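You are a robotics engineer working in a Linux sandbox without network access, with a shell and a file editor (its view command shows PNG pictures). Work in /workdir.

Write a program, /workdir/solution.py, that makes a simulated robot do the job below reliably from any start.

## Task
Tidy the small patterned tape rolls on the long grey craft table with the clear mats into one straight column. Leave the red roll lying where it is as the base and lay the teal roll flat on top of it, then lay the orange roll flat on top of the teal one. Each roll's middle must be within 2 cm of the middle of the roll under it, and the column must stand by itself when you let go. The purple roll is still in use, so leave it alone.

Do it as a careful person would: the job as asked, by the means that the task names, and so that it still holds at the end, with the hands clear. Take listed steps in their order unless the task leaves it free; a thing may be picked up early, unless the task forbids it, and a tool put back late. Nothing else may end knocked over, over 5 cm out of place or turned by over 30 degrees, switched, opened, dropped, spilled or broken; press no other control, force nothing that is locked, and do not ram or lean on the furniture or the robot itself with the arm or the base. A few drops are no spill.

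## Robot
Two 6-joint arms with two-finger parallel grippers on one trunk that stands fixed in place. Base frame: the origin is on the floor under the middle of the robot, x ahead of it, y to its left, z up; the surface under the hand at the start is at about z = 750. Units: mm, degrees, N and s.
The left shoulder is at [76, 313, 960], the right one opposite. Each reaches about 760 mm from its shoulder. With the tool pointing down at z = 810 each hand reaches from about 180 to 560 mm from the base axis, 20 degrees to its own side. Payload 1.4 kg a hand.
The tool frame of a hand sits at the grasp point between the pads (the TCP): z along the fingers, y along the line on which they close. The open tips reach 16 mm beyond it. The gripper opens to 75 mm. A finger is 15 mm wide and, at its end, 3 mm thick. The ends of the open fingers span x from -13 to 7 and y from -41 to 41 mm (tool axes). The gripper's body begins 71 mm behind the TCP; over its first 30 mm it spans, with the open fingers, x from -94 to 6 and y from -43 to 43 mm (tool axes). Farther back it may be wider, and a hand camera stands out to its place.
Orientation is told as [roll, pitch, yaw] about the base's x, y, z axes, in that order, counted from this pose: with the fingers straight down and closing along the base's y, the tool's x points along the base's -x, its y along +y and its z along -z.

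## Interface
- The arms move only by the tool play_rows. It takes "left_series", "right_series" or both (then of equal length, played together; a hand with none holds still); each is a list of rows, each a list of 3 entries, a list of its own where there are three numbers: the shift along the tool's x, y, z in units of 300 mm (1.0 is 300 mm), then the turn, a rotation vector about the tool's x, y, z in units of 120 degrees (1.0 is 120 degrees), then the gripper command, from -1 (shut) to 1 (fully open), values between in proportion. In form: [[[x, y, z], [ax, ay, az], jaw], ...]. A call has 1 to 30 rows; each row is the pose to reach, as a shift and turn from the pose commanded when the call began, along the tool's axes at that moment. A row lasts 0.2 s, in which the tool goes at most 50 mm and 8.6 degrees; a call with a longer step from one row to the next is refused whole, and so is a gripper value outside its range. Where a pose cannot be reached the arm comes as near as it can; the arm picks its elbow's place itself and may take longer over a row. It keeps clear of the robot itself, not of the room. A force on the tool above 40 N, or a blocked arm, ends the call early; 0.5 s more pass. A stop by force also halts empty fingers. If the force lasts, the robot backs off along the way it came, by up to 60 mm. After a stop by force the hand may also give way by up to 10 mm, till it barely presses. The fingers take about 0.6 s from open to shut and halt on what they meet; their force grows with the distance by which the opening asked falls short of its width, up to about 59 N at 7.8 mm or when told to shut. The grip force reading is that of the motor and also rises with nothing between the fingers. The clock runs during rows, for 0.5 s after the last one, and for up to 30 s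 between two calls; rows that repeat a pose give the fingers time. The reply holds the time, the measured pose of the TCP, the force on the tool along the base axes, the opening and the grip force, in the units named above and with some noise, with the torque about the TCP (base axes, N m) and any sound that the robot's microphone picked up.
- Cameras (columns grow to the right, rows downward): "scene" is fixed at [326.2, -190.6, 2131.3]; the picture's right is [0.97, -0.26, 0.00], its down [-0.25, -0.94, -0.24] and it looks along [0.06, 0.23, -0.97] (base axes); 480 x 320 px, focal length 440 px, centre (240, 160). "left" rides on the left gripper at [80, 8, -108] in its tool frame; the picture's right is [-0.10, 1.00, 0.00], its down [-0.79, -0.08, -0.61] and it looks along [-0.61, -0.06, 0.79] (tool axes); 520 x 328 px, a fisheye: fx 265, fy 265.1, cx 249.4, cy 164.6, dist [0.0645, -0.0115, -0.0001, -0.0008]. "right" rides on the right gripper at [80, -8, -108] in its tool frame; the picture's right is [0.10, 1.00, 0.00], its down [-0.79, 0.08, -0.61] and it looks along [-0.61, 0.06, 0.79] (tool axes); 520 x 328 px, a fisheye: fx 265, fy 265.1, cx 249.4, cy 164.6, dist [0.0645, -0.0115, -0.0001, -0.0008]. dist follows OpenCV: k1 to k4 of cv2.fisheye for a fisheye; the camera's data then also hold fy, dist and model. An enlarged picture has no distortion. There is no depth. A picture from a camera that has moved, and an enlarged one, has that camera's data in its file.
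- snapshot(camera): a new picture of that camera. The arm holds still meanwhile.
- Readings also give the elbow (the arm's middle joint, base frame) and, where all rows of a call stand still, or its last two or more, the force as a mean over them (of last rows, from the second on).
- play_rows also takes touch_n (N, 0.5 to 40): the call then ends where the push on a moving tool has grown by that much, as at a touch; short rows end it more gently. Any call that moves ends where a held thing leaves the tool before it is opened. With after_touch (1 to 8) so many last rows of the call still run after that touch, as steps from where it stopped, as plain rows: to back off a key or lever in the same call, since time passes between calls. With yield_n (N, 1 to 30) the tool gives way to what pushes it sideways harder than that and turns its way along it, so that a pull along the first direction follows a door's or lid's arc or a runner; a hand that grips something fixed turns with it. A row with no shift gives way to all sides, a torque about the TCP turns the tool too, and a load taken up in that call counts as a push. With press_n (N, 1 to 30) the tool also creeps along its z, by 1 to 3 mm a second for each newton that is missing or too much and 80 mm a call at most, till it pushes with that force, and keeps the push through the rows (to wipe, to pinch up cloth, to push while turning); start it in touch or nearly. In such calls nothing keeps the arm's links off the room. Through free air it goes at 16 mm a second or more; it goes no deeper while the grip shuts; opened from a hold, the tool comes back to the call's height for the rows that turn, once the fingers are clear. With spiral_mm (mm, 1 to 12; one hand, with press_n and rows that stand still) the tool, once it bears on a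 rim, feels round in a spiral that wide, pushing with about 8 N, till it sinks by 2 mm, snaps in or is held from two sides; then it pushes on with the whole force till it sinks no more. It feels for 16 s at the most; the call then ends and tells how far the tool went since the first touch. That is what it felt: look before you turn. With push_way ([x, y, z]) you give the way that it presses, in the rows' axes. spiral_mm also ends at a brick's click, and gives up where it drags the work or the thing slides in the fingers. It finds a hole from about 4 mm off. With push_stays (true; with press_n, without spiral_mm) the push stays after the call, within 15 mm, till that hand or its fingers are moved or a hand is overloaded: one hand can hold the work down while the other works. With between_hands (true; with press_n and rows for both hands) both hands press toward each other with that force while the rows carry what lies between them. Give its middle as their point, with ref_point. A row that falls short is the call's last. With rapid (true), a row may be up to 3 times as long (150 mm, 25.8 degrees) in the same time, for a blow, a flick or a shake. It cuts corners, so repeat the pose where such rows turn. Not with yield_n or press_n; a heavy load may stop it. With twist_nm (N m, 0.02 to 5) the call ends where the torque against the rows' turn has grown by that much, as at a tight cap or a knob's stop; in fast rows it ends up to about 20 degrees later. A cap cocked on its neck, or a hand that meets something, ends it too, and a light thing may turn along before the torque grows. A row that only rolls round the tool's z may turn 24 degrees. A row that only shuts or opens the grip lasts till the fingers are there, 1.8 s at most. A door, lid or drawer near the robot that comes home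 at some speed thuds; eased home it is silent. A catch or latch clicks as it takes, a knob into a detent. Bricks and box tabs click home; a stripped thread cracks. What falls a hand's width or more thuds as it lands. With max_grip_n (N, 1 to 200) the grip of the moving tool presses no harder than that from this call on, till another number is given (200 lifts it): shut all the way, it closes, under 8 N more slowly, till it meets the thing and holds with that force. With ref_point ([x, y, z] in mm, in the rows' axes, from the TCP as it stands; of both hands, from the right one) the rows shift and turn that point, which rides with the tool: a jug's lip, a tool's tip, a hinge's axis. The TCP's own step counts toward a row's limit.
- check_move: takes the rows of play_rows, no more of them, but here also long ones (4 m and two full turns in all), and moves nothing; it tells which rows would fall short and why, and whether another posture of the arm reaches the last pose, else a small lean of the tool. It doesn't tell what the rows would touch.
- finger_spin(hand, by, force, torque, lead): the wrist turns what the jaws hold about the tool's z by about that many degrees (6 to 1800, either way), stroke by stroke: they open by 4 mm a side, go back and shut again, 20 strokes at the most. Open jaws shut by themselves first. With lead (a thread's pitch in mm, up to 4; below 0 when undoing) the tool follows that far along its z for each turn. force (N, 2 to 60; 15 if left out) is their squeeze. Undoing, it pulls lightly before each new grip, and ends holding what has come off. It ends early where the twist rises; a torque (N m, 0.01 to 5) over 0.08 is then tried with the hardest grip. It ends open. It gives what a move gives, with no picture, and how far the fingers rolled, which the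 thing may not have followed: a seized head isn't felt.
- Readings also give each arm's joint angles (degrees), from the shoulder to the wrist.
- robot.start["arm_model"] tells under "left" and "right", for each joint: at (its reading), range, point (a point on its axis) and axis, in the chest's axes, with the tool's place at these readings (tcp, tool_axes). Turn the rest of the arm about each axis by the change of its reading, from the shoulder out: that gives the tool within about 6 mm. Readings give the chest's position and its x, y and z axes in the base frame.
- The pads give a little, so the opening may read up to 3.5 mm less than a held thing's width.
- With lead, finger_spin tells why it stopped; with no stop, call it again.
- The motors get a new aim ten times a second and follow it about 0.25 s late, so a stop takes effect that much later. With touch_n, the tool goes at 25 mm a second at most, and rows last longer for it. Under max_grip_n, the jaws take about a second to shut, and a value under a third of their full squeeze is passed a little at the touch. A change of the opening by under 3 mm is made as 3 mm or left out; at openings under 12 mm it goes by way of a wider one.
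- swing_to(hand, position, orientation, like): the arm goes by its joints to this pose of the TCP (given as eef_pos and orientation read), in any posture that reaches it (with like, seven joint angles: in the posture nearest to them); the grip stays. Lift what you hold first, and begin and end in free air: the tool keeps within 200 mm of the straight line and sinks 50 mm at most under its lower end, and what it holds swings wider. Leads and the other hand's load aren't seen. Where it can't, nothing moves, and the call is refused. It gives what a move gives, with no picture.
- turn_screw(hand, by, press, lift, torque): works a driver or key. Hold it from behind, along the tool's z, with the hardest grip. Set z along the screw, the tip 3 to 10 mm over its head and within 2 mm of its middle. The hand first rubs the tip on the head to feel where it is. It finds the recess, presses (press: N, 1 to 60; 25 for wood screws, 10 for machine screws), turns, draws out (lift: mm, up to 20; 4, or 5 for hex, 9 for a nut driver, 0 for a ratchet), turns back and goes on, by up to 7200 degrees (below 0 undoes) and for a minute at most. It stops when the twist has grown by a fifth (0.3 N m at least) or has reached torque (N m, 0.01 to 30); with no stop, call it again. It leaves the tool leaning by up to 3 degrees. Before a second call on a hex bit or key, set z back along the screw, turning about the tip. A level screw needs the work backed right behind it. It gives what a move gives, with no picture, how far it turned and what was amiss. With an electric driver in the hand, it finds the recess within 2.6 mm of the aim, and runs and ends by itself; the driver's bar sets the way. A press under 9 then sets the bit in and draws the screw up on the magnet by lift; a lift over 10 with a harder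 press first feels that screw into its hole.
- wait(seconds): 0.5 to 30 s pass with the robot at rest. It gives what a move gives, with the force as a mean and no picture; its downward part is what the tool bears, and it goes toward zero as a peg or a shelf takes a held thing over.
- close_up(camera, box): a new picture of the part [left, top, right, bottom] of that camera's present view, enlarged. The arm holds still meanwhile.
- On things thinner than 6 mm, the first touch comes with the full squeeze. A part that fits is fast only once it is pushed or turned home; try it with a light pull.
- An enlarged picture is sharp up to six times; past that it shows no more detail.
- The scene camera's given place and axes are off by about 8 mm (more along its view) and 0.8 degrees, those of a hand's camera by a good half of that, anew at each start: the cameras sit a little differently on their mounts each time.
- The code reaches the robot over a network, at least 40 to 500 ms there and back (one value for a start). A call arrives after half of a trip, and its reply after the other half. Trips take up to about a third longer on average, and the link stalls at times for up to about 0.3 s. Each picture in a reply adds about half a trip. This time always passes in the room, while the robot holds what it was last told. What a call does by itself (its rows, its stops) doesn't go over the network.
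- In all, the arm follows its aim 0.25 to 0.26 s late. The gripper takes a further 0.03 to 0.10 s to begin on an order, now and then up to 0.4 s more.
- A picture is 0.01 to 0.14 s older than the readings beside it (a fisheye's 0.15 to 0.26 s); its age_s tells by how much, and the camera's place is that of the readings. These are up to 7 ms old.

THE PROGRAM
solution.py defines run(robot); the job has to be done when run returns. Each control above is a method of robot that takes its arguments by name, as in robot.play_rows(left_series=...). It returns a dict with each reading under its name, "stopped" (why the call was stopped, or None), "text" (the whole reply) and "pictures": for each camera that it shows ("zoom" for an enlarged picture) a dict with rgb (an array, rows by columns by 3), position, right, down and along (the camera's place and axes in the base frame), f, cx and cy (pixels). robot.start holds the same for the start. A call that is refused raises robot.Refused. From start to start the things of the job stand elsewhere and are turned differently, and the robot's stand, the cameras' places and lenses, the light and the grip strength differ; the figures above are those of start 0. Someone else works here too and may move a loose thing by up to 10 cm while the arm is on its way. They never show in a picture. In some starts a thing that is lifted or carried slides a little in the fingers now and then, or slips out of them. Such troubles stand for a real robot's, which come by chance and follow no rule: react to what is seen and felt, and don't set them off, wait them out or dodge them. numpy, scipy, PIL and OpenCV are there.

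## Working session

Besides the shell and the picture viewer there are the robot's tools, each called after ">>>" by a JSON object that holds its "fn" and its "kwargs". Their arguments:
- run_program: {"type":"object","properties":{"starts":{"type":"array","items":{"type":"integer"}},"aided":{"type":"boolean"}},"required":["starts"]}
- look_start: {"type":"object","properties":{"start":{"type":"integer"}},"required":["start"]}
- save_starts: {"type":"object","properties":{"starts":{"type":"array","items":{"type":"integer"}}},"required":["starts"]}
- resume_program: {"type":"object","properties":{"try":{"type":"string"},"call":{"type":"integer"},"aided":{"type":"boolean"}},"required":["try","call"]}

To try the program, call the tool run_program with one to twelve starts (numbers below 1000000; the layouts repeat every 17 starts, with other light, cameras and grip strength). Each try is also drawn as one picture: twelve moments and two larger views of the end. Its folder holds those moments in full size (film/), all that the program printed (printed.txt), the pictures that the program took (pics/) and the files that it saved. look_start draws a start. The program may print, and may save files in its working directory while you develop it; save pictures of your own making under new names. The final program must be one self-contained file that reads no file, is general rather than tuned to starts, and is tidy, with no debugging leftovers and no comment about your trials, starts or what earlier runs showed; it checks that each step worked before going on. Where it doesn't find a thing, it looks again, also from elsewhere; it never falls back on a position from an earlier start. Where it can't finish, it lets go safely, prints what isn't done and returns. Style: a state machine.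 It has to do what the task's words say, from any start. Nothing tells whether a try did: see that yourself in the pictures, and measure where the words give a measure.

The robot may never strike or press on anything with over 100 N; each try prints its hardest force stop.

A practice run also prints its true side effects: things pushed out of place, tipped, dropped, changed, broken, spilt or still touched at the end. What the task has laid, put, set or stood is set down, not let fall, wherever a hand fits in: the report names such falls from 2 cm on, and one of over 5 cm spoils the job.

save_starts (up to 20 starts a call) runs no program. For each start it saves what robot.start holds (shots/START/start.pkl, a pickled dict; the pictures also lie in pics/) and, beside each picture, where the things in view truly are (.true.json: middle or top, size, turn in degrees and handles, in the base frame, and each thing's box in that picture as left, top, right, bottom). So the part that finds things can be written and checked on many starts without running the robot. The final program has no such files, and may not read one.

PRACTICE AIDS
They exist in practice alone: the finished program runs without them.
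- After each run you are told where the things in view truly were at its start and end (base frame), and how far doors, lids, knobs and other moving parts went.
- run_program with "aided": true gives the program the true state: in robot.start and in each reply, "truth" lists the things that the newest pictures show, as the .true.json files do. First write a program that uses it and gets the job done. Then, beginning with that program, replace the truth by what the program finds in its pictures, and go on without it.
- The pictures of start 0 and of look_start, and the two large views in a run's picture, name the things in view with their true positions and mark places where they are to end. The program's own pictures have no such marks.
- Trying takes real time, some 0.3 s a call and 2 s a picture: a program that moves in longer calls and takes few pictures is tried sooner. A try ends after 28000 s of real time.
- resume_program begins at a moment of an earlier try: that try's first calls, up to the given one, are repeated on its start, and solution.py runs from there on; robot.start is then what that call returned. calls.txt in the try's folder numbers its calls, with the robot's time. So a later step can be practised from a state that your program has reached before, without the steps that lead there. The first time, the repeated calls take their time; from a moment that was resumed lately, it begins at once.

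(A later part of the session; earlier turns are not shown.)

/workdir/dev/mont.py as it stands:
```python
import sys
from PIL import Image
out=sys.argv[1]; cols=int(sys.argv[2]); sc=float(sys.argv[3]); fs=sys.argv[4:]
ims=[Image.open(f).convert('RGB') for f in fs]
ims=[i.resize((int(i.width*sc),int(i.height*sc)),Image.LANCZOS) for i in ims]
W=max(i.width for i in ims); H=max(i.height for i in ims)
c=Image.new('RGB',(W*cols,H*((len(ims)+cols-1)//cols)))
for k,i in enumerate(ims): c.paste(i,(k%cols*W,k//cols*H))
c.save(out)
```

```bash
        """The roll that shows best in a rectangle, or None."""
        fits = [self.fit(colour, guess) for guess in self.candidates(colour, low, high, level)]
        fits = [roll for roll in fits if roll.support > 0.55 and roll.seen > 0.5]
        return max(fits, key=lambda roll: roll.support * roll.seen, default=None)


class Arm:
    """One arm: its readings, reach, moves and camera.

    Tool axes are the true ones: the read ones turned by `skew`, which is learnt from
    how rolls that lie flat appear. Positions count from the TCP as it is read.
    """

    def __init__(self, robot, side):
        self.robot, self.side = robot, side
        self.outward = 1 if side == "left" else -1
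        model = robot.start["arm_model"][side]
        chest, chest_axes = np.array(robot.start["chest position"]), np.array(robot.start["chest axes"]).T
        self.joints = [i for i, (low, high) in enumerate(model["range"]) if high > low]
        self.zero = np.radians(model["at"])[self.joints]
        self.limits = np.radians(np.array(model["range"])[self.joints] + [3, -3])
        self.limits[2, 0] = np.radians(LEAST_ELBOW)
        self.pivots = chest + np.array(model["point"])[self.joints] @ chest_axes.T
        self.hinges = unit(np.array(model["axis"])[self.joints] @ chest_axes.T)
        self.tool = chest + chest_axes @ model["tcp"], chest_axes @ np.array(model["tool_axes"]).T
        self.skew, self.mounts = np.eye(3), []
        self.lead, self.jaw = np.zeros(len(self.joints)), 1.0
        self.read(robot.start)

    def read(self, reply):
        self.position = np.array(reply[self.side + "_eef_pos"], float)
        self.read_axes = tool_axes(*reply[self.side + "_orientation"])
        self.angles = np.radians(reply[self.side + "_joint angles"])[self.joints]
        self.gap, self.squeeze = reply[self.side + "_finger_gap"], reply[self.side + "_grasp_force"]

    @property
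    def axes(self):
        return self.read_axes @ self.skew

    def bearing(self, point):
        return float(np.degrees(np.arctan2(*(point - self.pivots[0])[1::-1])))

    def forward(self, angles):
        """The TCP, its axes as read, and the Jacobian."""
        turns = turn(self.hinges * (angles - self.zero)[:, None])
        rotation, shift, pivots, hinges = np.eye(3), np.zeros(3), [], []
        for pivot, hinge, joint_turn in zip(self.pivots, self.hinges, turns):
            pivots.append(rotation @ pivot + shift)
            hinges.append(rotation @ hinge)
            rotation = rotation @ joint_turn
            shift = pivots[-1] - rotation @ pivot
        tcp = rotation @ self.tool[0] + shift
        return tcp, rotation @ self.tool[1], np.hstack([np.cross(hinges, tcp - np.array(pivots)), hinges]).T

    def solve(self, position, axes):
        """Joint angles for a pose, or None where it is out of reach."""
        angles, weight = self.angles, np.repeat([1.0, 200.0], 3)
        for _ in range(25):
            tcp, read_axes, jacobian = self.forward(angles)
            error = weight * np.r_[position - tcp, rotvec(axes @ (read_axes @ self.skew).T)]
            if np.linalg.norm(error) < 0.5:
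                return angles
            jacobian = weight[:, None] * jacobian
            step = np.linalg.solve(jacobian.T @ jacobian + 25 * np.eye(len(angles)), jacobian.T @ error)
            angles = np.clip(angles + step * min(1, 0.4 / abs(step).max()), *self.limits.T)
        return None

    def reaches(self, position, axes, margin):
        """Whether this pose and the one hovering over it lie within reach by the margin."""
        farther = position + margin * unit((position - self.pivots[0]) * [1, 1, 0])
        return all(self.solve(p, axes) is not None for p in (farther, above(farther, axes, HOVER_UP, HOVER_BACK)))

    def move(self, position, axes=None, speed=130.0):
        """Goes straight to a pose, leading the joints by their play. False if it was stopped."""
        axes = self.axes if axes is None else axes
        way = np.r_[position - self.position, rotvec(axes @ self.axes.T)]
        angles = self.solve(position, axes)
        jacobian = self.forward(self.angles if angles is None else angles)[2]
        lead = np.clip(self.lead + 6 * np.linalg.lstsq(jacobian, way, rcond=None)[0], -JOINT_PLAY, JOINT_PLAY)
        extra, self.lead = jacobian @ (lead - self.lead), lead
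        count = int(np.ceil(max(np.linalg.norm(way[:3]) / (0.2 * speed), np.linalg.norm(way[3:]) / np.radians(5), 2)))
        parts = np.arange(1, count + 1) / count
        rows = []
        for part in [*(parts ** 2 * (3 - 2 * parts)), 1.0]:
            shift, spin = (part * way + extra).reshape(2, 3) @ self.read_axes
            rows.append([shift / 300, np.degrees(spin) / 120])
        return self.play(rows)

    def play(self, rows, **options):
        """Plays rows of shift and turn, in as many calls as they need."""
        done = np.zeros((2, 3))
        for first in range(0, len(rows), 30):
            back = turn(np.radians(120 * done[1])).T
            part = [[*((row - done) @ back.T).tolist(), self.jaw] for row in np.array(rows[first:first + 30])]
            reply = self.robot.play_rows(**{self.side + "_series": part}, **options)
            self.read(reply)
            if reply["stopped"]:
                return False
            done = np.array(rows[first:first + 30][-1])
        return True

    def open(self):
        self.jaw = 2 * OPEN_GAP / FULL_GAP - 1
        for _ in range(3):
            self.play(np.zeros((3, 2, 3)))
            if self.gap > OPEN_GAP - 4:
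                return True
        return False

    def shut(self):
        self.jaw = -1.0
        for _ in range(4):
            self.play(np.zeros((3, 2, 3)), max_grip_n=GRIP_FORCE)
            if self.squeeze > 0.5 * GRIP_FORCE or self.gap < RADIUS:
                break
        return self.holds()

    def holds(self):
        return self.jaw < 0 and abs(self.gap - 2 * RADIUS) < 10

    def park(self):
        place = np.array([290.0, self.outward * 450, 930.0])
        for _ in range(3):
            if np.linalg.norm(self.position - place) < 30:
                return True
            self.move(place, tool_axes(0, -LEANS[0], self.bearing(place) / 2))
        return False

    @staticmethod
    def fingers(points, gap):
        """Points of a finger, for both fingers, in the tool frame."""
        return [(points + [0, gap / 2, 0]) * [1, side, 1] for side in (-1, 1)]

    def look(self, close=False):
        """A picture from the hand, with the camera where it truly sits."""
        if close:
            view = View(self.robot.close_up(camera=self.side, box=CLOSE_VIEW)["pictures"]["zoom"])
        else:
            view = View(self.robot.snapshot(camera=self.side)["pictures"][self.side])
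        truly = self.axes @ self.read_axes.T
        view.eye, view.axes = self.position + truly @ (view.eye - self.position), view.axes @ truly.T
        if self.jaw > 0 and len(self.mounts) < 3:
            self.find_mount(view)
        if self.mounts:
            view.eye = view.eye + self.axes @ np.median(self.mounts, axis=0)
        view.bodies = [self.position + finger @ self.axes.T
                       for finger in self.fingers(np.vstack([FINGER_OUTLINE, FINGER_BASE]), self.gap)]
        return view

    def find_mount(self, view):
        """Finds how far the camera is off its given place, from the dark fingers' outline."""
        points, tangents, outward = [], [], []
        for finger in self.fingers(FINGER_OUTLINE, self.gap):
            for a, b in zip(finger, finger[1:]):
                for part in np.linspace(0.15, 0.85, 6):
                    points.append(a + part * (b - a))
                    tangents.append(unit(b - a))
                    outward.append(points[-1] - finger[[0, 3, 5]].mean(0))
        points, tangents, outward = (np.array(v) @ self.axes.T for v in (points, tangents, outward))
        points += self.position
        normals = view.across(points, tangents, outward)[1]
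        per_mm = view.picture["f"] / np.linalg.norm(view.eye - self.position)
        grid = np.stack(np.meshgrid(*[np.arange(-6, 7)] * 3), -1).reshape(-1, 3)
        shift = np.zeros(3)
        for step in (2.2, 0.7, 0.2):
            shifts = shift + step * grid
            at = view.project(points - (shifts @ self.axes.T)[:, None])
            reach = max(0.6 * step * per_mm, 1.0) * normals
            contrast = view.sample(view.value, at + reach) - view.sample(view.value, at - reach)
            shift = shifts[contrast.mean(1).argmax()]
        at = view.project(points - self.axes @ shift)
        contrast = view.sample(view.value, at + per_mm * normals) - view.sample(view.value, at - per_mm * normals)
        if (contrast > 0.15).mean() > 0.8:
            self.mounts.append(shift)


def clearance(position, axes, rolls):
    """The least distance of the open fingers and the camera from these rolls."""
    fingers = np.vstack(Arm.fingers(np.vstack([FINGER_OUTLINE, FINGER_OUTLINE[:2] + [0, 4, 0]]), OPEN_GAP))
    points = position + np.vstack([fingers, CAMERA_BODY]) @ axes.T
    radii = np.r_[np.ones(len(fingers)), CAMERA_RADIUS]
    least = np.inf
    for roll in rolls:
        offset = points - roll.middle
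        beside = np.maximum(np.hypot(offset[:, 0], offset[:, 1]) - RADIUS, 0)
        least = min(least, (np.hypot(beside, np.maximum(offset[:, 2] - HEIGHT / 2, 0)) - radii).min())
    return least


class Job:
    """The state machine. Each state is a method that returns the next one, or None at the end."""

    def __init__(self, robot):
        self.robot = robot
        self.arms = [Arm(robot, side) for side in ("left", "right")]
        self.rolls = {}             # where each roll was last seen
        self.stacked = 1            # how many rolls of COLUMN are in place
        self.arm = None             # the arm at work
        self.colour = None          # the roll it is to move
        self.held = None            # that roll in the tool frame, while it is gripped
        self.lean = self.yaw = None
        self.grips = 0

    def run(self):
        state = self.survey
        for _ in range(MOST_STEPS):
            state = state()
            if state is None:
                return

    # ---- looking ----

    def observe(self, close=False):
        """Measures the rolls round the hand, the foremost first. Returns those that it saw."""
        arm, seen = self.arm, {}
        view = arm.look(close)
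        if self.held:
            self.rolls[self.colour] = self.held.moved(arm.axes, np.zeros(3), arm.position)
        known = dict(self.rolls)
        for colour in sorted(known, key=lambda c: apart(known[c].middle, view.eye) - 3 * known[c].middle[2]):
            guess = known[colour]
            if apart(guess.middle, arm.position) > 200:
                continue
            cover = [c for c in seen if self.lies_on(known[c], guess) and not (self.held and c == self.colour)]
            if self.held and colour == self.colour:
                roll = self.find_held(view, guess)
            elif cover:
                shift = seen[cover[0]].middle - known[cover[0]].middle
                roll = self.follow(view, colour, Roll(guess.middle + shift, seen[cover[0]].axis))
            else:
                roll = (view.search(colour, guess.middle - 130, guess.middle + 130, guess.middle[2])
                        or self.follow(view, colour, guess))
            if roll:
                seen[colour] = roll
                view.bodies.append(roll.hull())
        self.level(seen)
        self.rolls.update(seen)
        if self.held and self.colour in seen:
            self.held = seen[self.colour].moved(arm.axes.T, arm.position, np.zeros(3))
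        return seen

    @staticmethod
    def lies_on(upper, lower):
        return apart(upper.middle, lower.middle) < 1.6 * RADIUS and 0.5 < (upper.middle - lower.middle)[2] / HEIGHT < 1.5

    @staticmethod
    def follow(view, colour, guess):
        """A partly hidden roll near where it should be, or None."""
        roll = view.fit(colour, Roll(guess.middle), slack=3.0, shift_sd=(4, 4, 1), tilt_sd=0.5)
        return roll if roll.support > 0.4 and np.linalg.norm(roll.middle - guess.middle) < 12 else None

    def find_held(self, view, guess):
        """The roll in the fingers, which may have slid or swung there, or None."""
        roll = view.fit(self.colour, guess, slack=3.0)
        return roll if roll.support > 0.5 else None

    def level(self, seen):
        """Corrects the tool's tilt, and what was seen, by the nearest roll that lies flat."""
        arm = self.arm
        flat = [roll for colour, roll in seen.items()
                if roll.seen > 0.7 and roll.support > 0.6 and not (self.held and colour == self.colour)]
        for roll in sorted(flat, key=lambda roll: apart(roll.middle, arm.position)):
            correction = turn(levelling(roll.axis))
            skew = arm.read_axes.T @ correction @ arm.axes
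            if np.degrees(np.linalg.norm(rotvec(skew))) < 10:
                arm.skew = skew
                seen.update({c: r.moved(correction, arm.position, arm.position) for c, r in seen.items()})
                return

    # ---- planning ----

    def others(self):
        """The rolls that the fingers must keep off."""
        return [roll for colour, roll in self.rolls.items() if colour != self.colour]

    def goal(self):
        return self.rolls[COLUMN[self.stacked - 1]].middle + HEIGHT * UP

    def best_yaw(self, arm, middle, lean, margin):
        """The cheapest heading for taking or leaving a roll there: (cost, yaw), or None."""
        rolls = [roll for roll in self.others() if apart(roll.middle, middle) > RADIUS]
        options = []
        for swing in range(-70, 71, 10):
            yaw = arm.bearing(middle) + swing
            axes = tool_axes(0, -lean, yaw)
            room = clearance(middle - axes @ GRIP_POINT, axes, rolls)
            if room > 2:
                options.append((0.15 * abs(swing) + 2 * max(0.0, 16 - room), yaw))
        for cost, yaw in sorted(options):
            axes = tool_axes(0, -lean, yaw)
            if arm.reaches(middle - axes @ GRIP_POINT, axes, margin):
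                return cost, yaw
        return None

    def choose_grip(self, arms):
        """Chooses the arm, lean and heading that serve both the roll and its goal."""
        ends = self.rolls[self.colour].middle, self.goal()
        for margin in (20, 5):
            options = []
            for arm in arms:
                for lean in LEANS:
                    if options and min(options)[0] <= lean:
                        break
                    take, leave = (self.best_yaw(arm, end, lean, margin) for end in ends)
                    if take and leave:
                        options.append((lean + take[0] + leave[0], arms.index(arm), lean, take[1]))
            if options:
                _, index, self.lean, self.yaw = min(options)
                self.arm = arms[index]
                return True
        return False

    def grip_pose(self):
        axes = tool_axes(0, -self.lean, self.yaw)
        return self.rolls[self.colour].middle - axes @ GRIP_POINT, axes

    def place_pose(self):
        """The pose that lays the held roll level on its goal."""
        axes = tool_axes(0, -self.lean, self.yaw)
        axes = turn(levelling(axes @ self.held.axis)) @ axes
        return self.goal() - axes @ self.held.middle, axes

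    # ---- states ----

    def survey(self):
        """Takes both arms out of the way and finds the rolls with the scene camera."""
        for arm in self.arms:
            arm.park()
        view = View(self.robot.snapshot(camera="scene")["pictures"]["scene"])
        size = view.value.shape[::-1]
        for colour in HUES:
            if colour in COLUMN[:self.stacked] and colour in self.rolls:
                continue
            for guess in view.candidates(colour, *AREA, ON_TABLE):
                corner = np.clip(view.project(guess.middle) - [45, 30], 0, np.subtract(size, [90, 60])).astype(int)
                box = [*corner.tolist(), *(corner + [90, 60]).tolist()]
                zoom = View(self.robot.close_up(camera="scene", box=box)["pictures"]["zoom"])
                roll = zoom.fit(colour, guess, shift_sd=(30, 30, 0.1), tilt_sd=2.0)
                if roll.support > 0.55:
                    self.rolls[colour] = Roll(roll.middle)
                    break
        return self.plan

    def plan(self):
        if self.stacked == len(COLUMN):
            return None
        self.colour = COLUMN[self.stacked]
        if not self.choose_grip(self.arms):
            return None
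        return self.approach

    def approach(self):
        """Hovers over the roll and looks where it is now."""
        arm = self.arm
        arm.open()
        for _ in range(4):
            position, axes = self.grip_pose()
            arm.move(above(position, axes, HOVER_UP + 15, HOVER_BACK), axes)
            if self.colour not in self.observe():
                return self.survey
            if not self.choose_grip([arm]):
                return self.survey
            if apart(self.grip_pose()[0], position) < 25 and arm.mounts:
                return self.descend
        return self.survey

    def descend(self):
        """Brings the open fingers down round the roll, in steps that are each checked."""
        arm = self.arm
        for height, tolerance in ((45, 8.0), (24, 4.0), (0, 3.0)):
            for _ in range(4):
                position, axes = self.grip_pose()
                arm.move(above(position, axes, height), axes, speed=60)
                if self.colour not in self.observe(close=True):
                    return self.back_off
                miss = self.grip_pose()[0] - arm.position
                if np.hypot(*miss[:2]) > 20:
                    return self.back_off
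                if np.hypot(*miss[:2]) < tolerance and (height or abs(miss[2]) < 2):
                    break
            else:
                return self.back_off
        return self.grip

    def back_off(self):
        self.arm.move(self.arm.position + 50 * UP, speed=60)
        return self.approach

    def grip(self):
        """Shuts the fingers, lifts the roll and checks that it came along."""
        arm = self.arm
        self.grips += 1
        if not arm.shut():
            arm.open()
            return self.back_off
        self.held = self.rolls[self.colour].moved(arm.axes.T, arm.position, np.zeros(3))
        self.held.middle[1] = 0
        self.observe(close=True)
        rise = self.goal()[2] + 30 - self.rolls[self.colour].middle[2]
        arm.move(arm.position + max(rise, 30) * UP, speed=60)
        return self.carry if arm.holds() else self.lost

    def lost(self):
        self.held = None
        self.arm.open()
        self.arm.move(self.arm.position + 40 * UP, speed=60)
        return self.survey

    def carry(self):
        """Carries the roll over the column and looks where that is now."""
        arm = self.arm
        for _ in range(4):
            self.yaw = self.best_yaw(arm, self.goal(), self.lean, 0)[1]
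            position, axes = self.place_pose()
            arm.move(above(position, axes, HOVER_UP - 10, HOVER_BACK), axes, speed=100)
            if not arm.holds():
                return self.lost
            seen = self.observe()
            if all(c in seen for c in COLUMN[:self.stacked + 1]) and apart(self.place_pose()[0], position) < 25:
                return self.lower
        return None

    def lower(self):
        """Lowers the roll onto the column, in steps that are each checked."""
        arm = self.arm
        for height, tolerance in ((22, 4.0), (8, 2.5), (-4, 4.5)):
            for _ in range(4):
                position, axes = self.place_pose()
                arm.move(above(position, axes, height), axes, speed=40)
                if not arm.holds():
                    return self.lost
                seen = self.observe(close=True)
                miss = self.goal() - self.rolls[self.colour].middle
                if np.hypot(*miss[:2]) < tolerance and (height > 0 or miss[2] > -1.5):
                    break
        return self.release

    def release(self):
        arm = self.arm
        arm.open()
        self.held = None
        arm.move(arm.position + 25 * UP, speed=50)
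        return self.inspect

    def inspect(self):
        arm = self.arm
        arm.move(above(arm.position, arm.axes, 15, HOVER_BACK), speed=60)
        seen = self.observe(close=True)
        self.stacked += 1
        return self.survey


def run(robot):
    Job(robot).run()
EOF
cat > dev/wrap.py <<'EOF'


# ---------------- development logging ----------------
import pickle as _pickle, functools as _ft
np.set_printoptions(linewidth=220, suppress=True, precision=1)
_LOG = []


class _Rec:
    def __init__(s, r):
        s._r = r; s.start = r.start; s.Refused = r.Refused; s.t = 0; s.n = 0; s.truth = None
    def __getattr__(s, k):
        f = getattr(s._r, k)
        def g(**kw):
            s.n += 1
            rep = f(**kw); _LOG.append((k, kw, rep)); s.t = rep.get('t', s.t)
            if rep.get('truth'): s.truth = rep['truth']
            ex = [l for l in rep['text'].split('\n') if 'reach' in l or 'sound' in l or 'hear' in l or 'thud' in l]
            if rep['stopped'] or ex: print('   !!', s.n, rep['stopped'], ex)
            return rep
        return g


def _patch():
    m0 = Arm.move
    def move(s, position, axes=None, **kw):
        p0 = s.position; ax = s.axes if axes is None else axes
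        ok = m0(s, position, axes, **kw)
        print('   move', s.side[0], position, 'by', position - p0, 'err', s.position - position, np.degrees(rotvec(s.axes @ ax.T)), 'gap', s.gap, s.squeeze)
        return ok
    Arm.move = move
    o0 = Job.observe
    def observe(s, *a, **kw):
        seen = o0(s, *a, **kw)
        print('   look', s.robot.n, 'skew', np.degrees(rotvec(s.arm.skew)), ' | '.join('%s %s t%.1f s%.2f v%.2f' % (c, r.middle, r.tilt, r.support, r.seen) for c, r in seen.items()),
              ('HELD %s %s' % (s.held.middle, np.degrees(s.held.axis))) if s.held else '')
        return seen
    Job.observe = observe
    f0 = Arm.find_mount
    def fm(s, v):
        n = len(s.mounts); f0(s, v); print('   mount', s.mounts[n:] )
    Arm.find_mount = fm
    def states(name):
        f = getattr(Job, name)
        @_ft.wraps(f)
        def g(s):
            print(name.upper(), 'call', s.robot.n, 't', s.robot.t)
            nxt = f(s)
            if name in ('survey', 'search'): print('   rolls', {c: r.middle for c, r in s.rolls.items()})
            if name in ('plan', 'approach', 'carry') and s.arm: print('   plan', s.colour, s.arm.side, s.lean, s.yaw)
            return nxt
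        setattr(Job, name, g)
    names = list(vars(Job))
    for name in names[names.index('survey'):]:
        if callable(vars(Job)[name]) and not name.startswith('_'): states(name)


_patch()
_run = run


def run(robot):
    try:
        _run(_Rec(robot))
    finally:
        _pickle.dump((robot.start, _LOG), open('log.pkl', 'wb'))
EOF
cat > dev/build.sh <<'EOF'
cd /workdir; cat dev/main.py dev/wrap.py > solution.py; python3 -c "import ast;ast.parse(open('solution.py').read())"
EOF
sh dev/build.sh
cat > dev/t3.py <<'EOF'
import sys; sys.path.insert(0,'dev')
from main import *
import pickle, json, time
np.set_printoptions(linewidth=200,suppress=True,precision=1)
class Fake:
    def __init__(s,st): s.start=st
    def snapshot(s,camera): return s.start
M=[]
for i in range(57):
    st=pickle.load(open(f'shots/{i}/start.pkl','rb'))
    T=[t for t in json.load(open(f'shots/{i}/pics/000_scene.true.json'))['things'] if t['name']=='washi tape']
    j=Job(Fake(st)); line=f'{i}'
    for a in j.arms:
        a.look(); M+=a.mounts
    v=View(st['pictures']['scene'])
    for c,t in zip(['teal','red','orange','purple'],T):
        cs=v.candidates(c,*AREA,ON_TABLE)
        line+=f' {c} {[round(apart(r.middle,np.array(t["centre"]))) for r in cs]}'
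        j.rolls[c]=Roll(t['centre'])
    if i<17:
        for k in (1,2):
            j.stacked=k; j.colour=COLUMN[k]; t0=time.time(); ok=j.choose_grip(j.arms)
            line+=f' | {ok} {j.arm.side} {j.lean} swing {j.yaw-j.arm.bearing(j.rolls[j.colour].middle):.0f} {time.time()-t0:.1f}s'
            j.rolls[j.colour]=Roll(j.goal())
    print(line)
print(len(M),np.mean(M,0),np.std(M,0),np.abs(M).max(0))
EOF
python3 dev/t3.py
```

```text
0 teal [9] red [7] orange [8] purple [4] | True left 20 swing 0 0.0s | True right 30 swing 0 0.3s
1 teal [9] red [11] orange [13] purple [8] | True left 20 swing 0 0.0s | True left 25 swing 0 0.1s
2 teal [18] red [18] orange [17] purple [16] | True left 35 swing 0 0.3s | True right 35 swing 0 0.6s
3 teal [21] red [22] orange [23, 337] purple [22] | True left 25 swing 0 0.1s | True right 25 swing 0 0.4s
4 teal [16] red [15] orange [15, 331] purple [15] | True left 20 swing -10 0.1s | True right 20 swing 0 0.3s
5 teal [13] red [13] orange [14, 496, 475] purple [14] | True left 20 swing 0 0.0s | True left 20 swing 0 0.0s
6 teal [11] red [10] orange [9] purple [10] | True right 20 swing 0 0.1s | True right 20 swing 0 0.2s
7 teal [12] red [10] orange [13] purple [10] | True right 20 swing 0 0.1s | True right 20 swing 0 0.1s
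8 teal [9] red [7] orange [7] purple [11] | True left 35 swing 0 0.4s | True left 35 swing 0 0.3s
9 teal [16] red [7] orange [7] purple [6] | True left 30 swing 0 0.3s | True left 30 swing 0 0.3s
10 teal [16] red [16] orange [17] purple [15] | True left 20 swing 0 0.0s | True right 20 swing 0 0.3s
11 teal [6] red [5] orange [5] purple [9] | True left 20 swing 0 0.0s | True left 30 swing 0 0.2s
12 teal [11] red [7] orange [8, 459] purple [10] | True left 20 swing 0 0.1s | True left 20 swing -30 0.1s
13 teal [19] red [17] orange [18] purple [12] | True left 25 swing 0 0.1s | True right 30 swing 0 0.5s
14 teal [20] red [22] orange [22] purple [22] | True right 20 swing 0 0.1s | True right 20 swing 0 0.2s
15 teal [16] red [18] orange [20] purple [19] | True left 25 swing 0 0.1s | True right 30 swing 0 0.5s
16 teal [9] red [10] orange [10, 452] purple [13] | True left 25 swing 0 0.1s | True left 25 swing 0 0.1s
17 teal [23] red [19] orange [17] purple [20]
18 teal [19] red [19] orange [21] purple [19]
19 teal [7] red [9] orange [11, 442] purple [8]
20 teal [9] red [8] orange [14] purple [8]
21 teal [21] red [22] orange [24, 305] purple [24]
22 teal [17] red [15] orange [15] purple [17]
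23 teal [7] red [10] orange [7] purple [8]
24 teal [9] red [11] orange [11, 561] purple [16]
25 teal [8] red [4] orange [6] purple [5]
26 teal [22] red [29] orange [30] purple [31]
27 teal [8] red [5] orange [2, 272] purple [5]
28 teal [31] red [34] orange [37, 400, 402] purple [31]
29 teal [14] red [13] orange [13] purple [16]
30 teal [] red [6] orange [7] purple [4]
31 teal [22] red [26] orange [27, 401] purple [30]
32 teal [5] red [6] orange [6, 473] purple [5]
33 teal [28] red [31] orange [34, 466] purple [28]
34 teal [30] red [30] orange [27] purple [31]
35 teal [28, 510] red [27] orange [25, 446] purple [29]
36 teal [18] red [19] orange [26, 427] purple [20]
37 teal [19] red [23] orange [24, 397] purple [22]
38 teal [18] red [19] orange [21] purple [21]
39 teal [9] red [9] orange [11] purple [12]
40 teal [14] red [19] orange [17] purple [18]
41 teal [6] red [8] orange [5, 505, 494] purple [12]
42 teal [5] red [6] orange [4] purple [4]
43 teal [7] red [6] orange [7, 308] purple [7]
44 teal [12, 610] red [10] orange [12] purple [13]
45 teal [14] red [12] orange [17] purple [15]
46 teal [16] red [14] orange [13] purple [14]
47 teal [8] red [6] orange [2] purple [4]
48 teal [19] red [16] orange [18] purple [15]
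49 teal [17] red [14] orange [14, 427, 396] purple [16]
50 teal [13] red [18] orange [17, 369, 515] purple [16]
51 teal [19] red [22] orange [26] purple [19]
52 teal [26] red [22] orange [22] purple [22]
53 teal [4] red [3] orange [3] purple [3]
54 teal [3] red [5] orange [9] purple [2]
55 teal [25] red [22] orange [24, 362, 378] purple [26]
56 teal [4] red [6] orange [5] purple [9]
114 [ 1.2 -0.3  0.8] [3.8 3.1 4.2] [10.8  7.5 11.8]
```

>>> {"fn": "run_program", "kwargs": {"starts": [0,12], "aided": true}}

```text
start 0: the program ran to its end; ended at 36 s after 27 calls; force stops 0; side effects: washi s5 is still touched; picture: runs/007_start0/film.png
truly, at the start (base frame, mm): washi tape middle [522.0, 330.0, 759.0], turned 145.0 degrees; washi tape middle [540.0, 50.0, 759.0], turned -90.0 degrees; washi tape middle [436.0, -209.0, 759.0], turned -2.0 degrees; washi tape middle [750.0, 175.0, 759.0], turned -64.0 degrees; craft mat middle [552.0, 55.0, 751.0], turned -91.0 degrees; paint bottle middle [779.0, -279.0, 817.0], turned 128.0 degrees; paint bottle middle [771.0, -317.0, 817.0], turned 87.0 degrees; paint bottle middle [799.0, -246.0, 817.0], turned 159.0 degrees
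truly, at the end (base frame, mm): washi tape middle [510.0, 69.0, 815.0], turned 114.0 degrees; washi tape middle [540.0, 50.0, 759.0], turned -90.0 degrees; washi tape middle [436.0, -209.0, 759.0], turned -2.0 degrees; washi tape middle [750.0, 175.0, 759.0], turned -64.0 degrees; craft mat middle [552.0, 55.0, 751.0], turned -91.0 degrees; paint bottle middle [799.0, -246.0, 817.0], turned 159.0 degrees; paint bottle middle [829.0, -221.0, 817.0], turned -80.0 degrees; paint bottle middle [779.0, -279.0, 817.0], turned 128.0 degrees; craft mat middle [532.0, -772.0, 751.0], turned -91.0 degrees
. 930.] by [ 46.9 -35.4 -71.7] err [-0.3  0.3  0.1] [-0.1 -0.  -0.1] gap 74.9 0.1
   move r [ 290. -450.  930.] by [ -86.4 -325.6    6.7] err [ 2.4 -1.8 -0.6] [ 0.1  0.4 -0. ] gap 74.9 0.1
   rolls {'red': array([533.7,  52.8, 759.5]), 'orange': array([ 429.1, -208.7,  759.5]), 'teal': array([515.1, 335.5, 759.5]), 'purple': array([745.3, 179.1, 759.5])}
PLAN call 7 t 5.7
   plan teal left 20 4.46877006722139
APPROACH call 7 t 5.7
   move l [488.1 333.3 842.6] by [ 198.1 -116.4  -87.9] err [-1.2  1.1 -1.7] [0.4 0.5 0.2] gap 68.1 0.1
   mount [array([ 3.3, -3.1,  2.7])]
   look 10 skew [ 0.3 -0.2 -0.1] teal [526.  329.  758.2] t0.0 s0.92 v1.00 
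   plan teal left 20 3.5751368265249317
DESCEND call 10 t 13.2
   move l [523.9 328.9 816.3] by [ 37.   -5.5 -24.6] err [1.8 0.4 0.7] [-0.2 -0.1 -0.1] gap 68.1 0.1
   mount [array([ 3.9, -3.3,  2.5])]
   look 12 skew [-0.7 -0.1  0.3] teal [524.  328.5 758.4] t0.0 s0.90 v1.00 
   move l [521.9 328.4 795.5] by [ -3.8  -0.9 -21.5] err [0.4 0.1 0.1] [ 0.2 -0.   0.1] gap 68.1 0.0
   mount [array([ 3.7, -3.4,  3. ])]
   look 14 skew [-0.9  0.1  0.3] teal [523.3 330.3 758.5] t0.0 s0.90 v1.00 
   move l [521.2 330.2 771.5] by [ -1.1   1.7 -24.1] err [-0.5 -0.7 -0.2] [ 0.3  0.1 -0.1] gap 68.1 0.1
   look 16 skew [-0.7  0.2  0.3] teal [522.7 331.3 758.7] t0.0 s0.91 v1.00 
GRIP call 16 t 19.9
   look 18 skew [-0.7  0.2  0.3] teal [522.5 330.2 758.9] t0.1 s0.88 v0.83 HELD [ 2.   0.1 10.9] [-19.6   0.2 -53.8]
   move l [520.6 330.  815.4] by [ 0.   0.  45.6] err [-0.2  0.4 -1.3] [-0.2  0.2  0. ] gap 48.9 21.8
CARRY call 19 t 25.3
   move l [509.8  65.1 830.4] by [ -10.6 -265.3   16.3] err [0.9 1.5 1.8] [ 0.5 -0.4  0.1] gap 48.9 21.6
   look 21 skew [-0.7  0.2  0.3] teal [512.5  65.9 821.3] t1.1 s0.88 v0.80 HELD [ 2.   0.1 10.9] [-19.3  -0.2 -54. ]
   move l [509.9  65.1 830.4] by [-0.8 -1.5 -1.8] err [-0.2  0.7  0.2] [ 0.3 -0.1  0.1] gap 48.9 22.3
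   look 23 skew [-0.7  0.2  0.3] teal [511.8  65.2 820.3] t0.2 s0.88 v0.81 HELD [ 1.5  0.4 10.4] [-19.4  -0.  -53.9]
   move l [509.4  65.  829.8] by [-0.3 -0.8 -0.8] err [-0.6 -0.4 -1.4] [-0.1  0.1  0. ] gap 48.9 22.1
   look 25 skew [-0.7  0.2  0.3] teal [510.8  63.6 817.7] t0.7 s0.91 v0.80 HELD [ 1.5  0.  10.8] [-19.9   0.3 -53.7]
   move l [509.4  65.4 830.2] by [0.6 0.8 1.8] err [-0.9  0.4 -3.4] [ 0.2  0.4 -0.2] gap 48.9 22.4
   look 27 skew [-0.7  0.2  0.3] teal [510.4  65.1 816.1] t0.7 s0.88 v0.81 HELD [ 1.7  0.2 10.8] [-20.1   0.5 -53.7]
   plan teal left 20 -27.555473295686763

start 12: the program ran to its end; ended at 82 s after 72 calls; force stops 0; side effects: none; picture: runs/007_start12/film.png
truly, at the start (base frame, mm): washi tape middle [460.0, 145.0, 759.0], turned 178.0 degrees; washi tape middle [490.0, 50.0, 759.0], turned -90.0 degrees; washi tape middle [475.0, -17.0, 759.0], turned -159.0 degrees; washi tape middle [613.0, -37.0, 759.0], turned 147.0 degrees; craft mat middle [502.0, 55.0, 751.0], turned -91.0 degrees
truly, at the end (base frame, mm): washi tape middle [492.0, 51.0, 774.0], turned 168.0 degrees; washi tape middle [490.0, 50.0, 759.0], turned -90.0 degrees; washi tape middle [496.0, 48.0, 789.0], turned -123.0 degrees; washi tape middle [613.0, -37.0, 759.0], turned 147.0 degrees; craft mat middle [482.0, -772.0, 751.0], turned -91.0 degrees
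.3 -0.2  0. ] gap 49.1 23.3
   look 57 skew [ 0.4 -3.6 -0.1] orange [493.8  50.3 789.4] t0.3 s1.00 v0.83 | teal [494.5  51.3 770. ] t0.2 s0.73 v0.32 | red [493.9  54.1 755.2] t0.1 s0.60 v0.32 | purple [622.4 -32.5 755.2] t0.0 s0.92 v1.00 HELD [5.  0.1 9.9] [-20.1  -0.1 -53.7]
   move l [495.6  50.6 792. ] by [ 0.7  1.  -8.4] err [ 5.  -4.1  8.4] [-0.8 -1.  -0.3] gap 49.1 22.9
   look 59 skew [ 0.5 -3.5 -0.2] orange [499.1  46.9 789.5] t1.3 s1.00 v0.84 | teal [493.7  52.1 770.1] t0.1 s0.80 v0.46 | red [492.9  54.9 755.5] t0.2 s0.60 v0.32 | purple [621.8 -31.5 754.2] t0.0 s0.98 v0.92 HELD [ 5.4 -0.3  9.5] [-20.   -0.  -53.7]
   move l [495.4  51.5 791.9] by [-5.2  5.  -8.5] err [ 3.1 -2.8  4.1] [-0.6 -0.6  0.1] gap 49.1 23.4
   look 61 skew [ 0.6 -3.6 -0.2] orange [497.7  48.8 784.4] t0.2 s0.99 v0.84 | teal [493.8  53.1 769.9] t0.1 s0.69 v0.35 | red [493.1  55.9 755.5] t0.2 s0.64 v0.32 | purple [622.2 -30.4 754.1] t0.0 s0.92 v1.00 HELD [ 4.9 -0.2 10.5] [-20.8  -0.3 -53.4]
   move l [494.7  53.  792.5] by [-3.8  4.3 -3.5] err [ 3.5 -4.2  3.9] [-0.7 -1.1 -0.1] gap 49.1 23.8
   look 63 skew [ 0.5 -3.5 -0.2] orange [497.6  49.  785.3] t1.1 s0.98 v0.83 | teal [494.2  53.  769.9] t0.1 s0.73 v0.35 | red [493.4  55.8 755.6] t0.1 s0.62 v0.32 | purple [622.1 -30.2 754.6] t0.0 s0.92 v1.00 HELD [ 4.8 -0.  10.1] [-20.9  -0.3 -53.4]
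   move l [495.   52.7 792. ] by [-3.2  3.9 -4.4] err [ 3.  -3.3  3.3] [-0.5 -0.8 -0.1] gap 49.1 23.8
   look 65 skew [ 0.7 -3.6 -0.2] orange [497.3  49.8 784.4] t0.3 s0.99 v0.83 | teal [493.5  53.9 769.7] t0.2 s0.69 v0.35 | red [492.7  56.6 755.5] t0.2 s0.62 v0.32 | purple [621.9 -29.8 753.8] t0.0 s0.92 v1.00 HELD [4.9 0.1 9.8] [-21.6  -0.3 -53.1]
RELEASE call 65 t 71.9
   move l [486.8  58.3 807.3] by [ 0.  0. 25.] err [ 0.8  1.  -0.1] [ 0.1 -0.2 -0.3] gap 67.9 0.2
INSPECT call 67 t 75.1
   move l [465.9  71.7 822.2] by [-21.7  12.4  15. ] err [ 0.7 -0.1 -1.6] [0.1 0.3 0.1] gap 67.9 0.1
   look 69 skew [ 0.7 -3.8 -0.2] orange [501.7  53.7 785.3] t0.0 s0.97 v1.00 | teal [497.1  56.4 770.6] t0.2 s0.73 v0.34 | red [494.2  55.7 756.4] t0.2 s0.64 v0.32 | purple [623.4 -30.7 755.9] t0.1 s0.92 v1.00 
SURVEY call 69 t 76.5
   move l [290. 450. 930.] by [-176.6  378.4  109.4] err [-2.6  1.1 -3.9] [-0.9  0.2  0.2] gap 67.9 0.2
   rolls {'red': array([494.2,  55.7, 756.4]), 'orange': array([501.7,  53.7, 785.3]), 'teal': array([497.1,  56.4, 770.6]), 'purple': array([622.2, -41.7, 759.5])}
PLAN call 72 t 81.1
   plan orange left 20 -29.681291816713234
```

```bash
cd /workdir; sed -n 1,200p runs/007_start12/printed.txt | cut -c1-260 | head -62; ls runs/007_start0/pics | grep png | tr '\n' ' '; python3 dev/mont.py m1.png 3 1 $(ls runs/007_start0/pics/*.png | tail -7 | head -6)
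```

```text
SURVEY call 0 t 0
   move l [290. 450. 930.] by [-38.4 236.8 -21.1] err [-1.3  1.  -2.5] [-0.2  0.7 -0.2] gap 74.9 0.0
   move r [ 290. -450.  930.] by [ -28.7 -358.     6.6] err [ 1.5  1.  -0.7] [0.1 0.5 0.3] gap 74.9 0.0
   rolls {'red': array([498.4,  46.5, 759.5]), 'orange': array([483.2, -21. , 759.5]), 'teal': array([468.6, 142.4, 759.5]), 'purple': array([622.2, -41.7, 759.5])}
PLAN call 7 t 6.4
   plan teal left 20 -21.089909805356704
APPROACH call 7 t 6.4
   move l [443.3 152.2 842.6] by [ 154.3 -299.3  -84.1] err [-1.2 -1.7  4.1] [-0.4 -0.1 -0.1] gap 67.9 0.0
   mount [array([ 3.2,  1.1, -1.8])]
   look 10 skew [ 0.5 -4.8 -0.2] teal [465.6 145.7 751.5] t0.0 s0.93 v1.00 | red [498.7  49.  753.2] t0.8 s0.85 v0.89 | orange [484.8 -18.9 754.2] t0.6 s0.96 v1.00 
   plan teal left 20 -20.83085730763694
DESCEND call 10 t 12.6
   move l [463.6 146.4 809.6] by [ 21.5  -4.1 -37.1] err [ 3.4 -0.6  2.9] [ 0.3 -0.6  0.3] gap 67.9 0.0
   mount [array([ 3.2,  1.5, -2.4])]
   look 12 skew [ 0.9 -4.1 -0.3] teal [463.2 147.  753.2] t0.0 s0.91 v1.00 | red [494.   53.6 756.8] t0.4 s0.77 v0.64 | orange [483.4 -18.7 754.4] t0.7 s0.98 v0.33 
   move l [461.2 147.7 790.3] by [ -5.8   1.9 -22.2] err [-1.4 -0.1 -0.6] [-0.1  0.2 -0.2] gap 67.9 0.1
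   mount [array([ 3.4,  1.3, -2.4])]
   look 14 skew [ 0.7 -4.1 -0.2] teal [462.5 147.5 754.1] t0.0 s0.89 v1.00 | red [493.7  53.1 756.5] t0.3 s0.84 v0.29 | orange [484.1 -19.8 754.2] t0.3 s0.97 v0.28 
   move l [460.6 148.3 767.2] by [  0.8   0.7 -22.5] err [-0.3 -0.4 -0.9] [-0.3 -0.1 -0. ] gap 67.9 0.0
   look 16 skew [ 0.9 -3.9 -0.3] teal [462.6 149.  754.2] t0.0 s0.90 v1.00 
GRIP call 16 t 17.8
   look 18 skew [ 0.9 -3.9 -0.3] teal [461.6 147.  754.5] t0.3 s0.90 v0.82 | red [493.7  54.9 756.2] t0.0 s0.88 v0.26 | orange [485.8 -20.  754.5] t0.0 s0.97 v0.22 HELD [ 2.3 -0.  11.4] [-19.2  -0.4 -54. ]
   move l [460.1 147.7 812.7] by [ 0.   0.  46.7] err [ 0.6 -0.6  0. ] [-0.1  0.  -0. ] gap 48.0 23.2
CARRY call 19 t 22.4
   move l [470.5  68.1 827.7] by [  9.8 -79.   15. ] err [1.7 0.6 1.4] [ 0.  -0.2  0. ] gap 48.0 22.5
   look 21 skew [ 0.8 -4.3 -0.3] teal [473.7  67.5 817.8] t1.5 s0.90 v0.80 | red [492.2  54.1 760.4] t4.5 s0.76 v0.51 | orange [481.3 -16.1 755.4] t0.0 s0.94 v0.92 | purple [630.3 -39.7 752. ] t0.9 s0.91 v0.82 HELD [ 2.1 -0.2 11.3] [-18.3   0.3 -54.3]
   plan teal left 20 -29.46824835428251
LOWER call 21 t 24.2
   move l [490.9  55.  808.7] by [ 18.7 -13.7 -20.4] err [-0.5  1.4  0.1] [ 0.3 -0.3  0.3] gap 48.0 22.4
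   look 23 skew [ 0.6 -3.7 -0.2] teal [492.1  55.9 796.2] t1.7 s0.85 v0.83 | red [493.4  53.2 754.6] t0.3 s0.72 v0.58 | orange [480.2 -15.2 754.1] t0.0 s0.93 v1.00 | purple [620.7 -32.8 754.7] t0.5 s0.92 v1.00 HELD [ 2.3  0.2 12.5] [-18.9  -0.4 -54.1]
   move l [491.7  54.  790.2] by [  1.3  -2.4 -18.6] err [-0.4 -0.  -2.2] [ 0.2  0.1 -0.1] gap 48.0 23.0
   look 25 skew [ 0.5 -3.6 -0.1] teal [492.1  53.3 776.5] t0.8 s0.89 v0.82 | red [491.8  55.3 755. ] t0.1 s0.64 v0.34 | orange [479.3 -13.5 753.8] t0.0 s0.90 v0.86 | purple [621.1 -31.4 753.5] t0.2 s0.92 v1.00 HELD [ 2.7 -0.2 11.2] [-19.4  -0.3 -53.9]
   move l [490.8  56.2 777.5] by [ -0.5   2.2 -10.5] err [ 2.  -2.6  5.1] [-0.1 -0.1 -0. ] gap 48.0 23.2
   look 27 skew [ 0.6 -3.4 -0.2] teal [494.1  52.6 771.1] t0.2 s0.90 v0.82 | red [493.6  55.  755.3] t0.3 s0.61 v0.32 | orange [480.6 -13.2 755.5] t0.0 s0.90 v0.74 | purple [622.8 -31.2 754.6] t0.1 s0.91 v1.00 HELD [ 2.4 -0.1 11.4] [-19.4  -0.4 -53.9]
RELEASE call 27 t 29.7
   move l [491.4  55.4 802.6] by [ 0.  0. 25.] err [ 0.4 -0.9 -1.7] [0.1 0.  0. ] gap 68.2 0.1
INSPECT call 29 t 33.0
   move l [470.   66.7 815.9] by [-21.8  12.2  15. ] err [ 0.5 -0.2 -0.7] [ 0.1  0.2 -0.1] gap 68.2 0.0
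   look 31 skew [ 0.8 -4.2 -0.2] teal [495.   51.4 770.3] t0.0 s0.88 v1.00 | red [495.2  53.5 754.8] t0.8 s0.53 v0.33 | orange [481.6 -14.8 755.7] t0.7 s0.91 v0.80 | purple [623.  -32.2 757.1] t0.6 s0.92 v1.00 
SURVEY call 31 t 34.4
   move l [290. 450. 930.] by [-180.5  383.5  114.8] err [-0.7  1.4 -1.8] [-1.2 -0.1 -0.1] gap 68.2 0.1
   rolls {'red': array([495.2,  53.5, 754.8]), 'orange': array([483.2, -21. , 759.5]), 'teal': array([495. ,  51.4, 770.3]), 'purple': array([622.2, -41.7, 759.5])}
PLAN call 35 t 39.0
   plan orange left 20 -57.179144066460076
APPROACH call 35 t 39.0
   move l [468.5   1.8 842.6] by [ 179.2 -449.7  -85.7] err [ 0.3 -1.   7.6] [-0.1 -0.5  0.2] gap 68.2 0.1
   look 38 skew [-1.  -4.9  0.3] teal [494.4  49.8 768.3] t0.6 s0.88 v0.83 | orange [480.6 -16.3 753.8] t0.0 s0.87 v1.00 | purple [623.2 -35.4 755.5] t0.4 s0.91 v0.92 
   plan orange left 20 -66.94563443753032
DESCEND call 38 t 45.7
   move l [479.8 -14.4 811.9] by [ 11.  -15.2 -38.3] err [-0.7  0.8  1.9] [-0.2  0.1  0.1] gap 68.2 0.0
   look 40 skew [-1.1 -3.6  0.4] teal [492.5  51.7 769.9] t0.6 s0.87 v0.84 | orange [478.6 -14.  754.9] t0.0 s0.96 v1.00 | purple [620.7 -32.8 754.2] t1.1 s0.83 v0.48 
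   move l [477.8 -12.  792. ] by [ -1.3   1.6 -21.8] err [ 0.3 -0.6 -2.6] [-0.1 -0.5 -0.3] gap 68.2 0.1
   look 42 skew [-1.2 -3.4  0.4] teal [492.7  53.6 770.7] t0.8 s0.87 v0.80 | orange [479.2 -12.4 755.3] t0.0 s0.97 v1.00 | purple [621.9 -31.3 754.1] t0.2 s0.86 v0.32 
   move l [478.3 -10.5 768.4] by [  0.2   2.1 -21. ] err [ 0.6 -2.3 -0.5] [0.  0.1 0. ] gap 68.2 0.0
   look 44 skew [-1.3 -3.5  0.4] teal [492.7  54.  770.7] t0.6 s0.87 v0.68 | red [493.1  53.1 754.6] t0.1 s0.43 v0.23 | orange [479.2 -11.9 755.3] t0.0 s0.98 v0.94 
GRIP call 44 t 51.0
   look 46 skew [-1.1 -4.   0.4] teal [492.7  53.4 770.2] t0.0 s0.85 v0.72 | red [492.6  55.1 754.1] t0.6 s0.78 v0.14 | orange [478.8 -12.4 755.9] t0.5 s0.99 v0.77 | purple [622.1 -31.9 754.6] t0.7 s0.89 v0.20 HELD [ 4.3 -0.3 10.2] [-19.8   0.  -53.8]
   move l [479.3 -12.7 826.3] by [ 0.   0.  59.3] err [-2.9  2.8 -3.9] [0.4 0.7 0.1] gap 49.1 24.1
CARRY call 47 t 56.0
   move l [471.6  65.7 841.3] by [-4.8 75.6 18.9] err [ 1.3 -0.2  1.3] [-0.5  0.  -0.1] gap 49.1 23.3
   look 49 skew [-1.1 -4.   0.4] orange [472.2  65.4 830.3] t1.1 s0.94 v0.83 | teal [496.5  54.3 770.4] t0.1 s0.87 v0.48 | red [497.5  56.9 754.3] t0.0 s0.61 v0.29 | purple [638.4 -37.3 747.4] t2.8 s0.89 v0.68 HELD [ 4.9 -0.3 11.3] [-20.4   0.6 -53.5]
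   plan orange left 20 -29.681291816713234
000_left.png 000_right.png 000_scene.png 004_scene.png 005_zoom.png 006_zoom.png 007_zoom.png 008_zoom.png 012_left.png 014_zoom.png 016_zoom.png 019_zoom.png 021_zoom.png 025_left.png 028_left.png 030_left.png 032_left.png 
```

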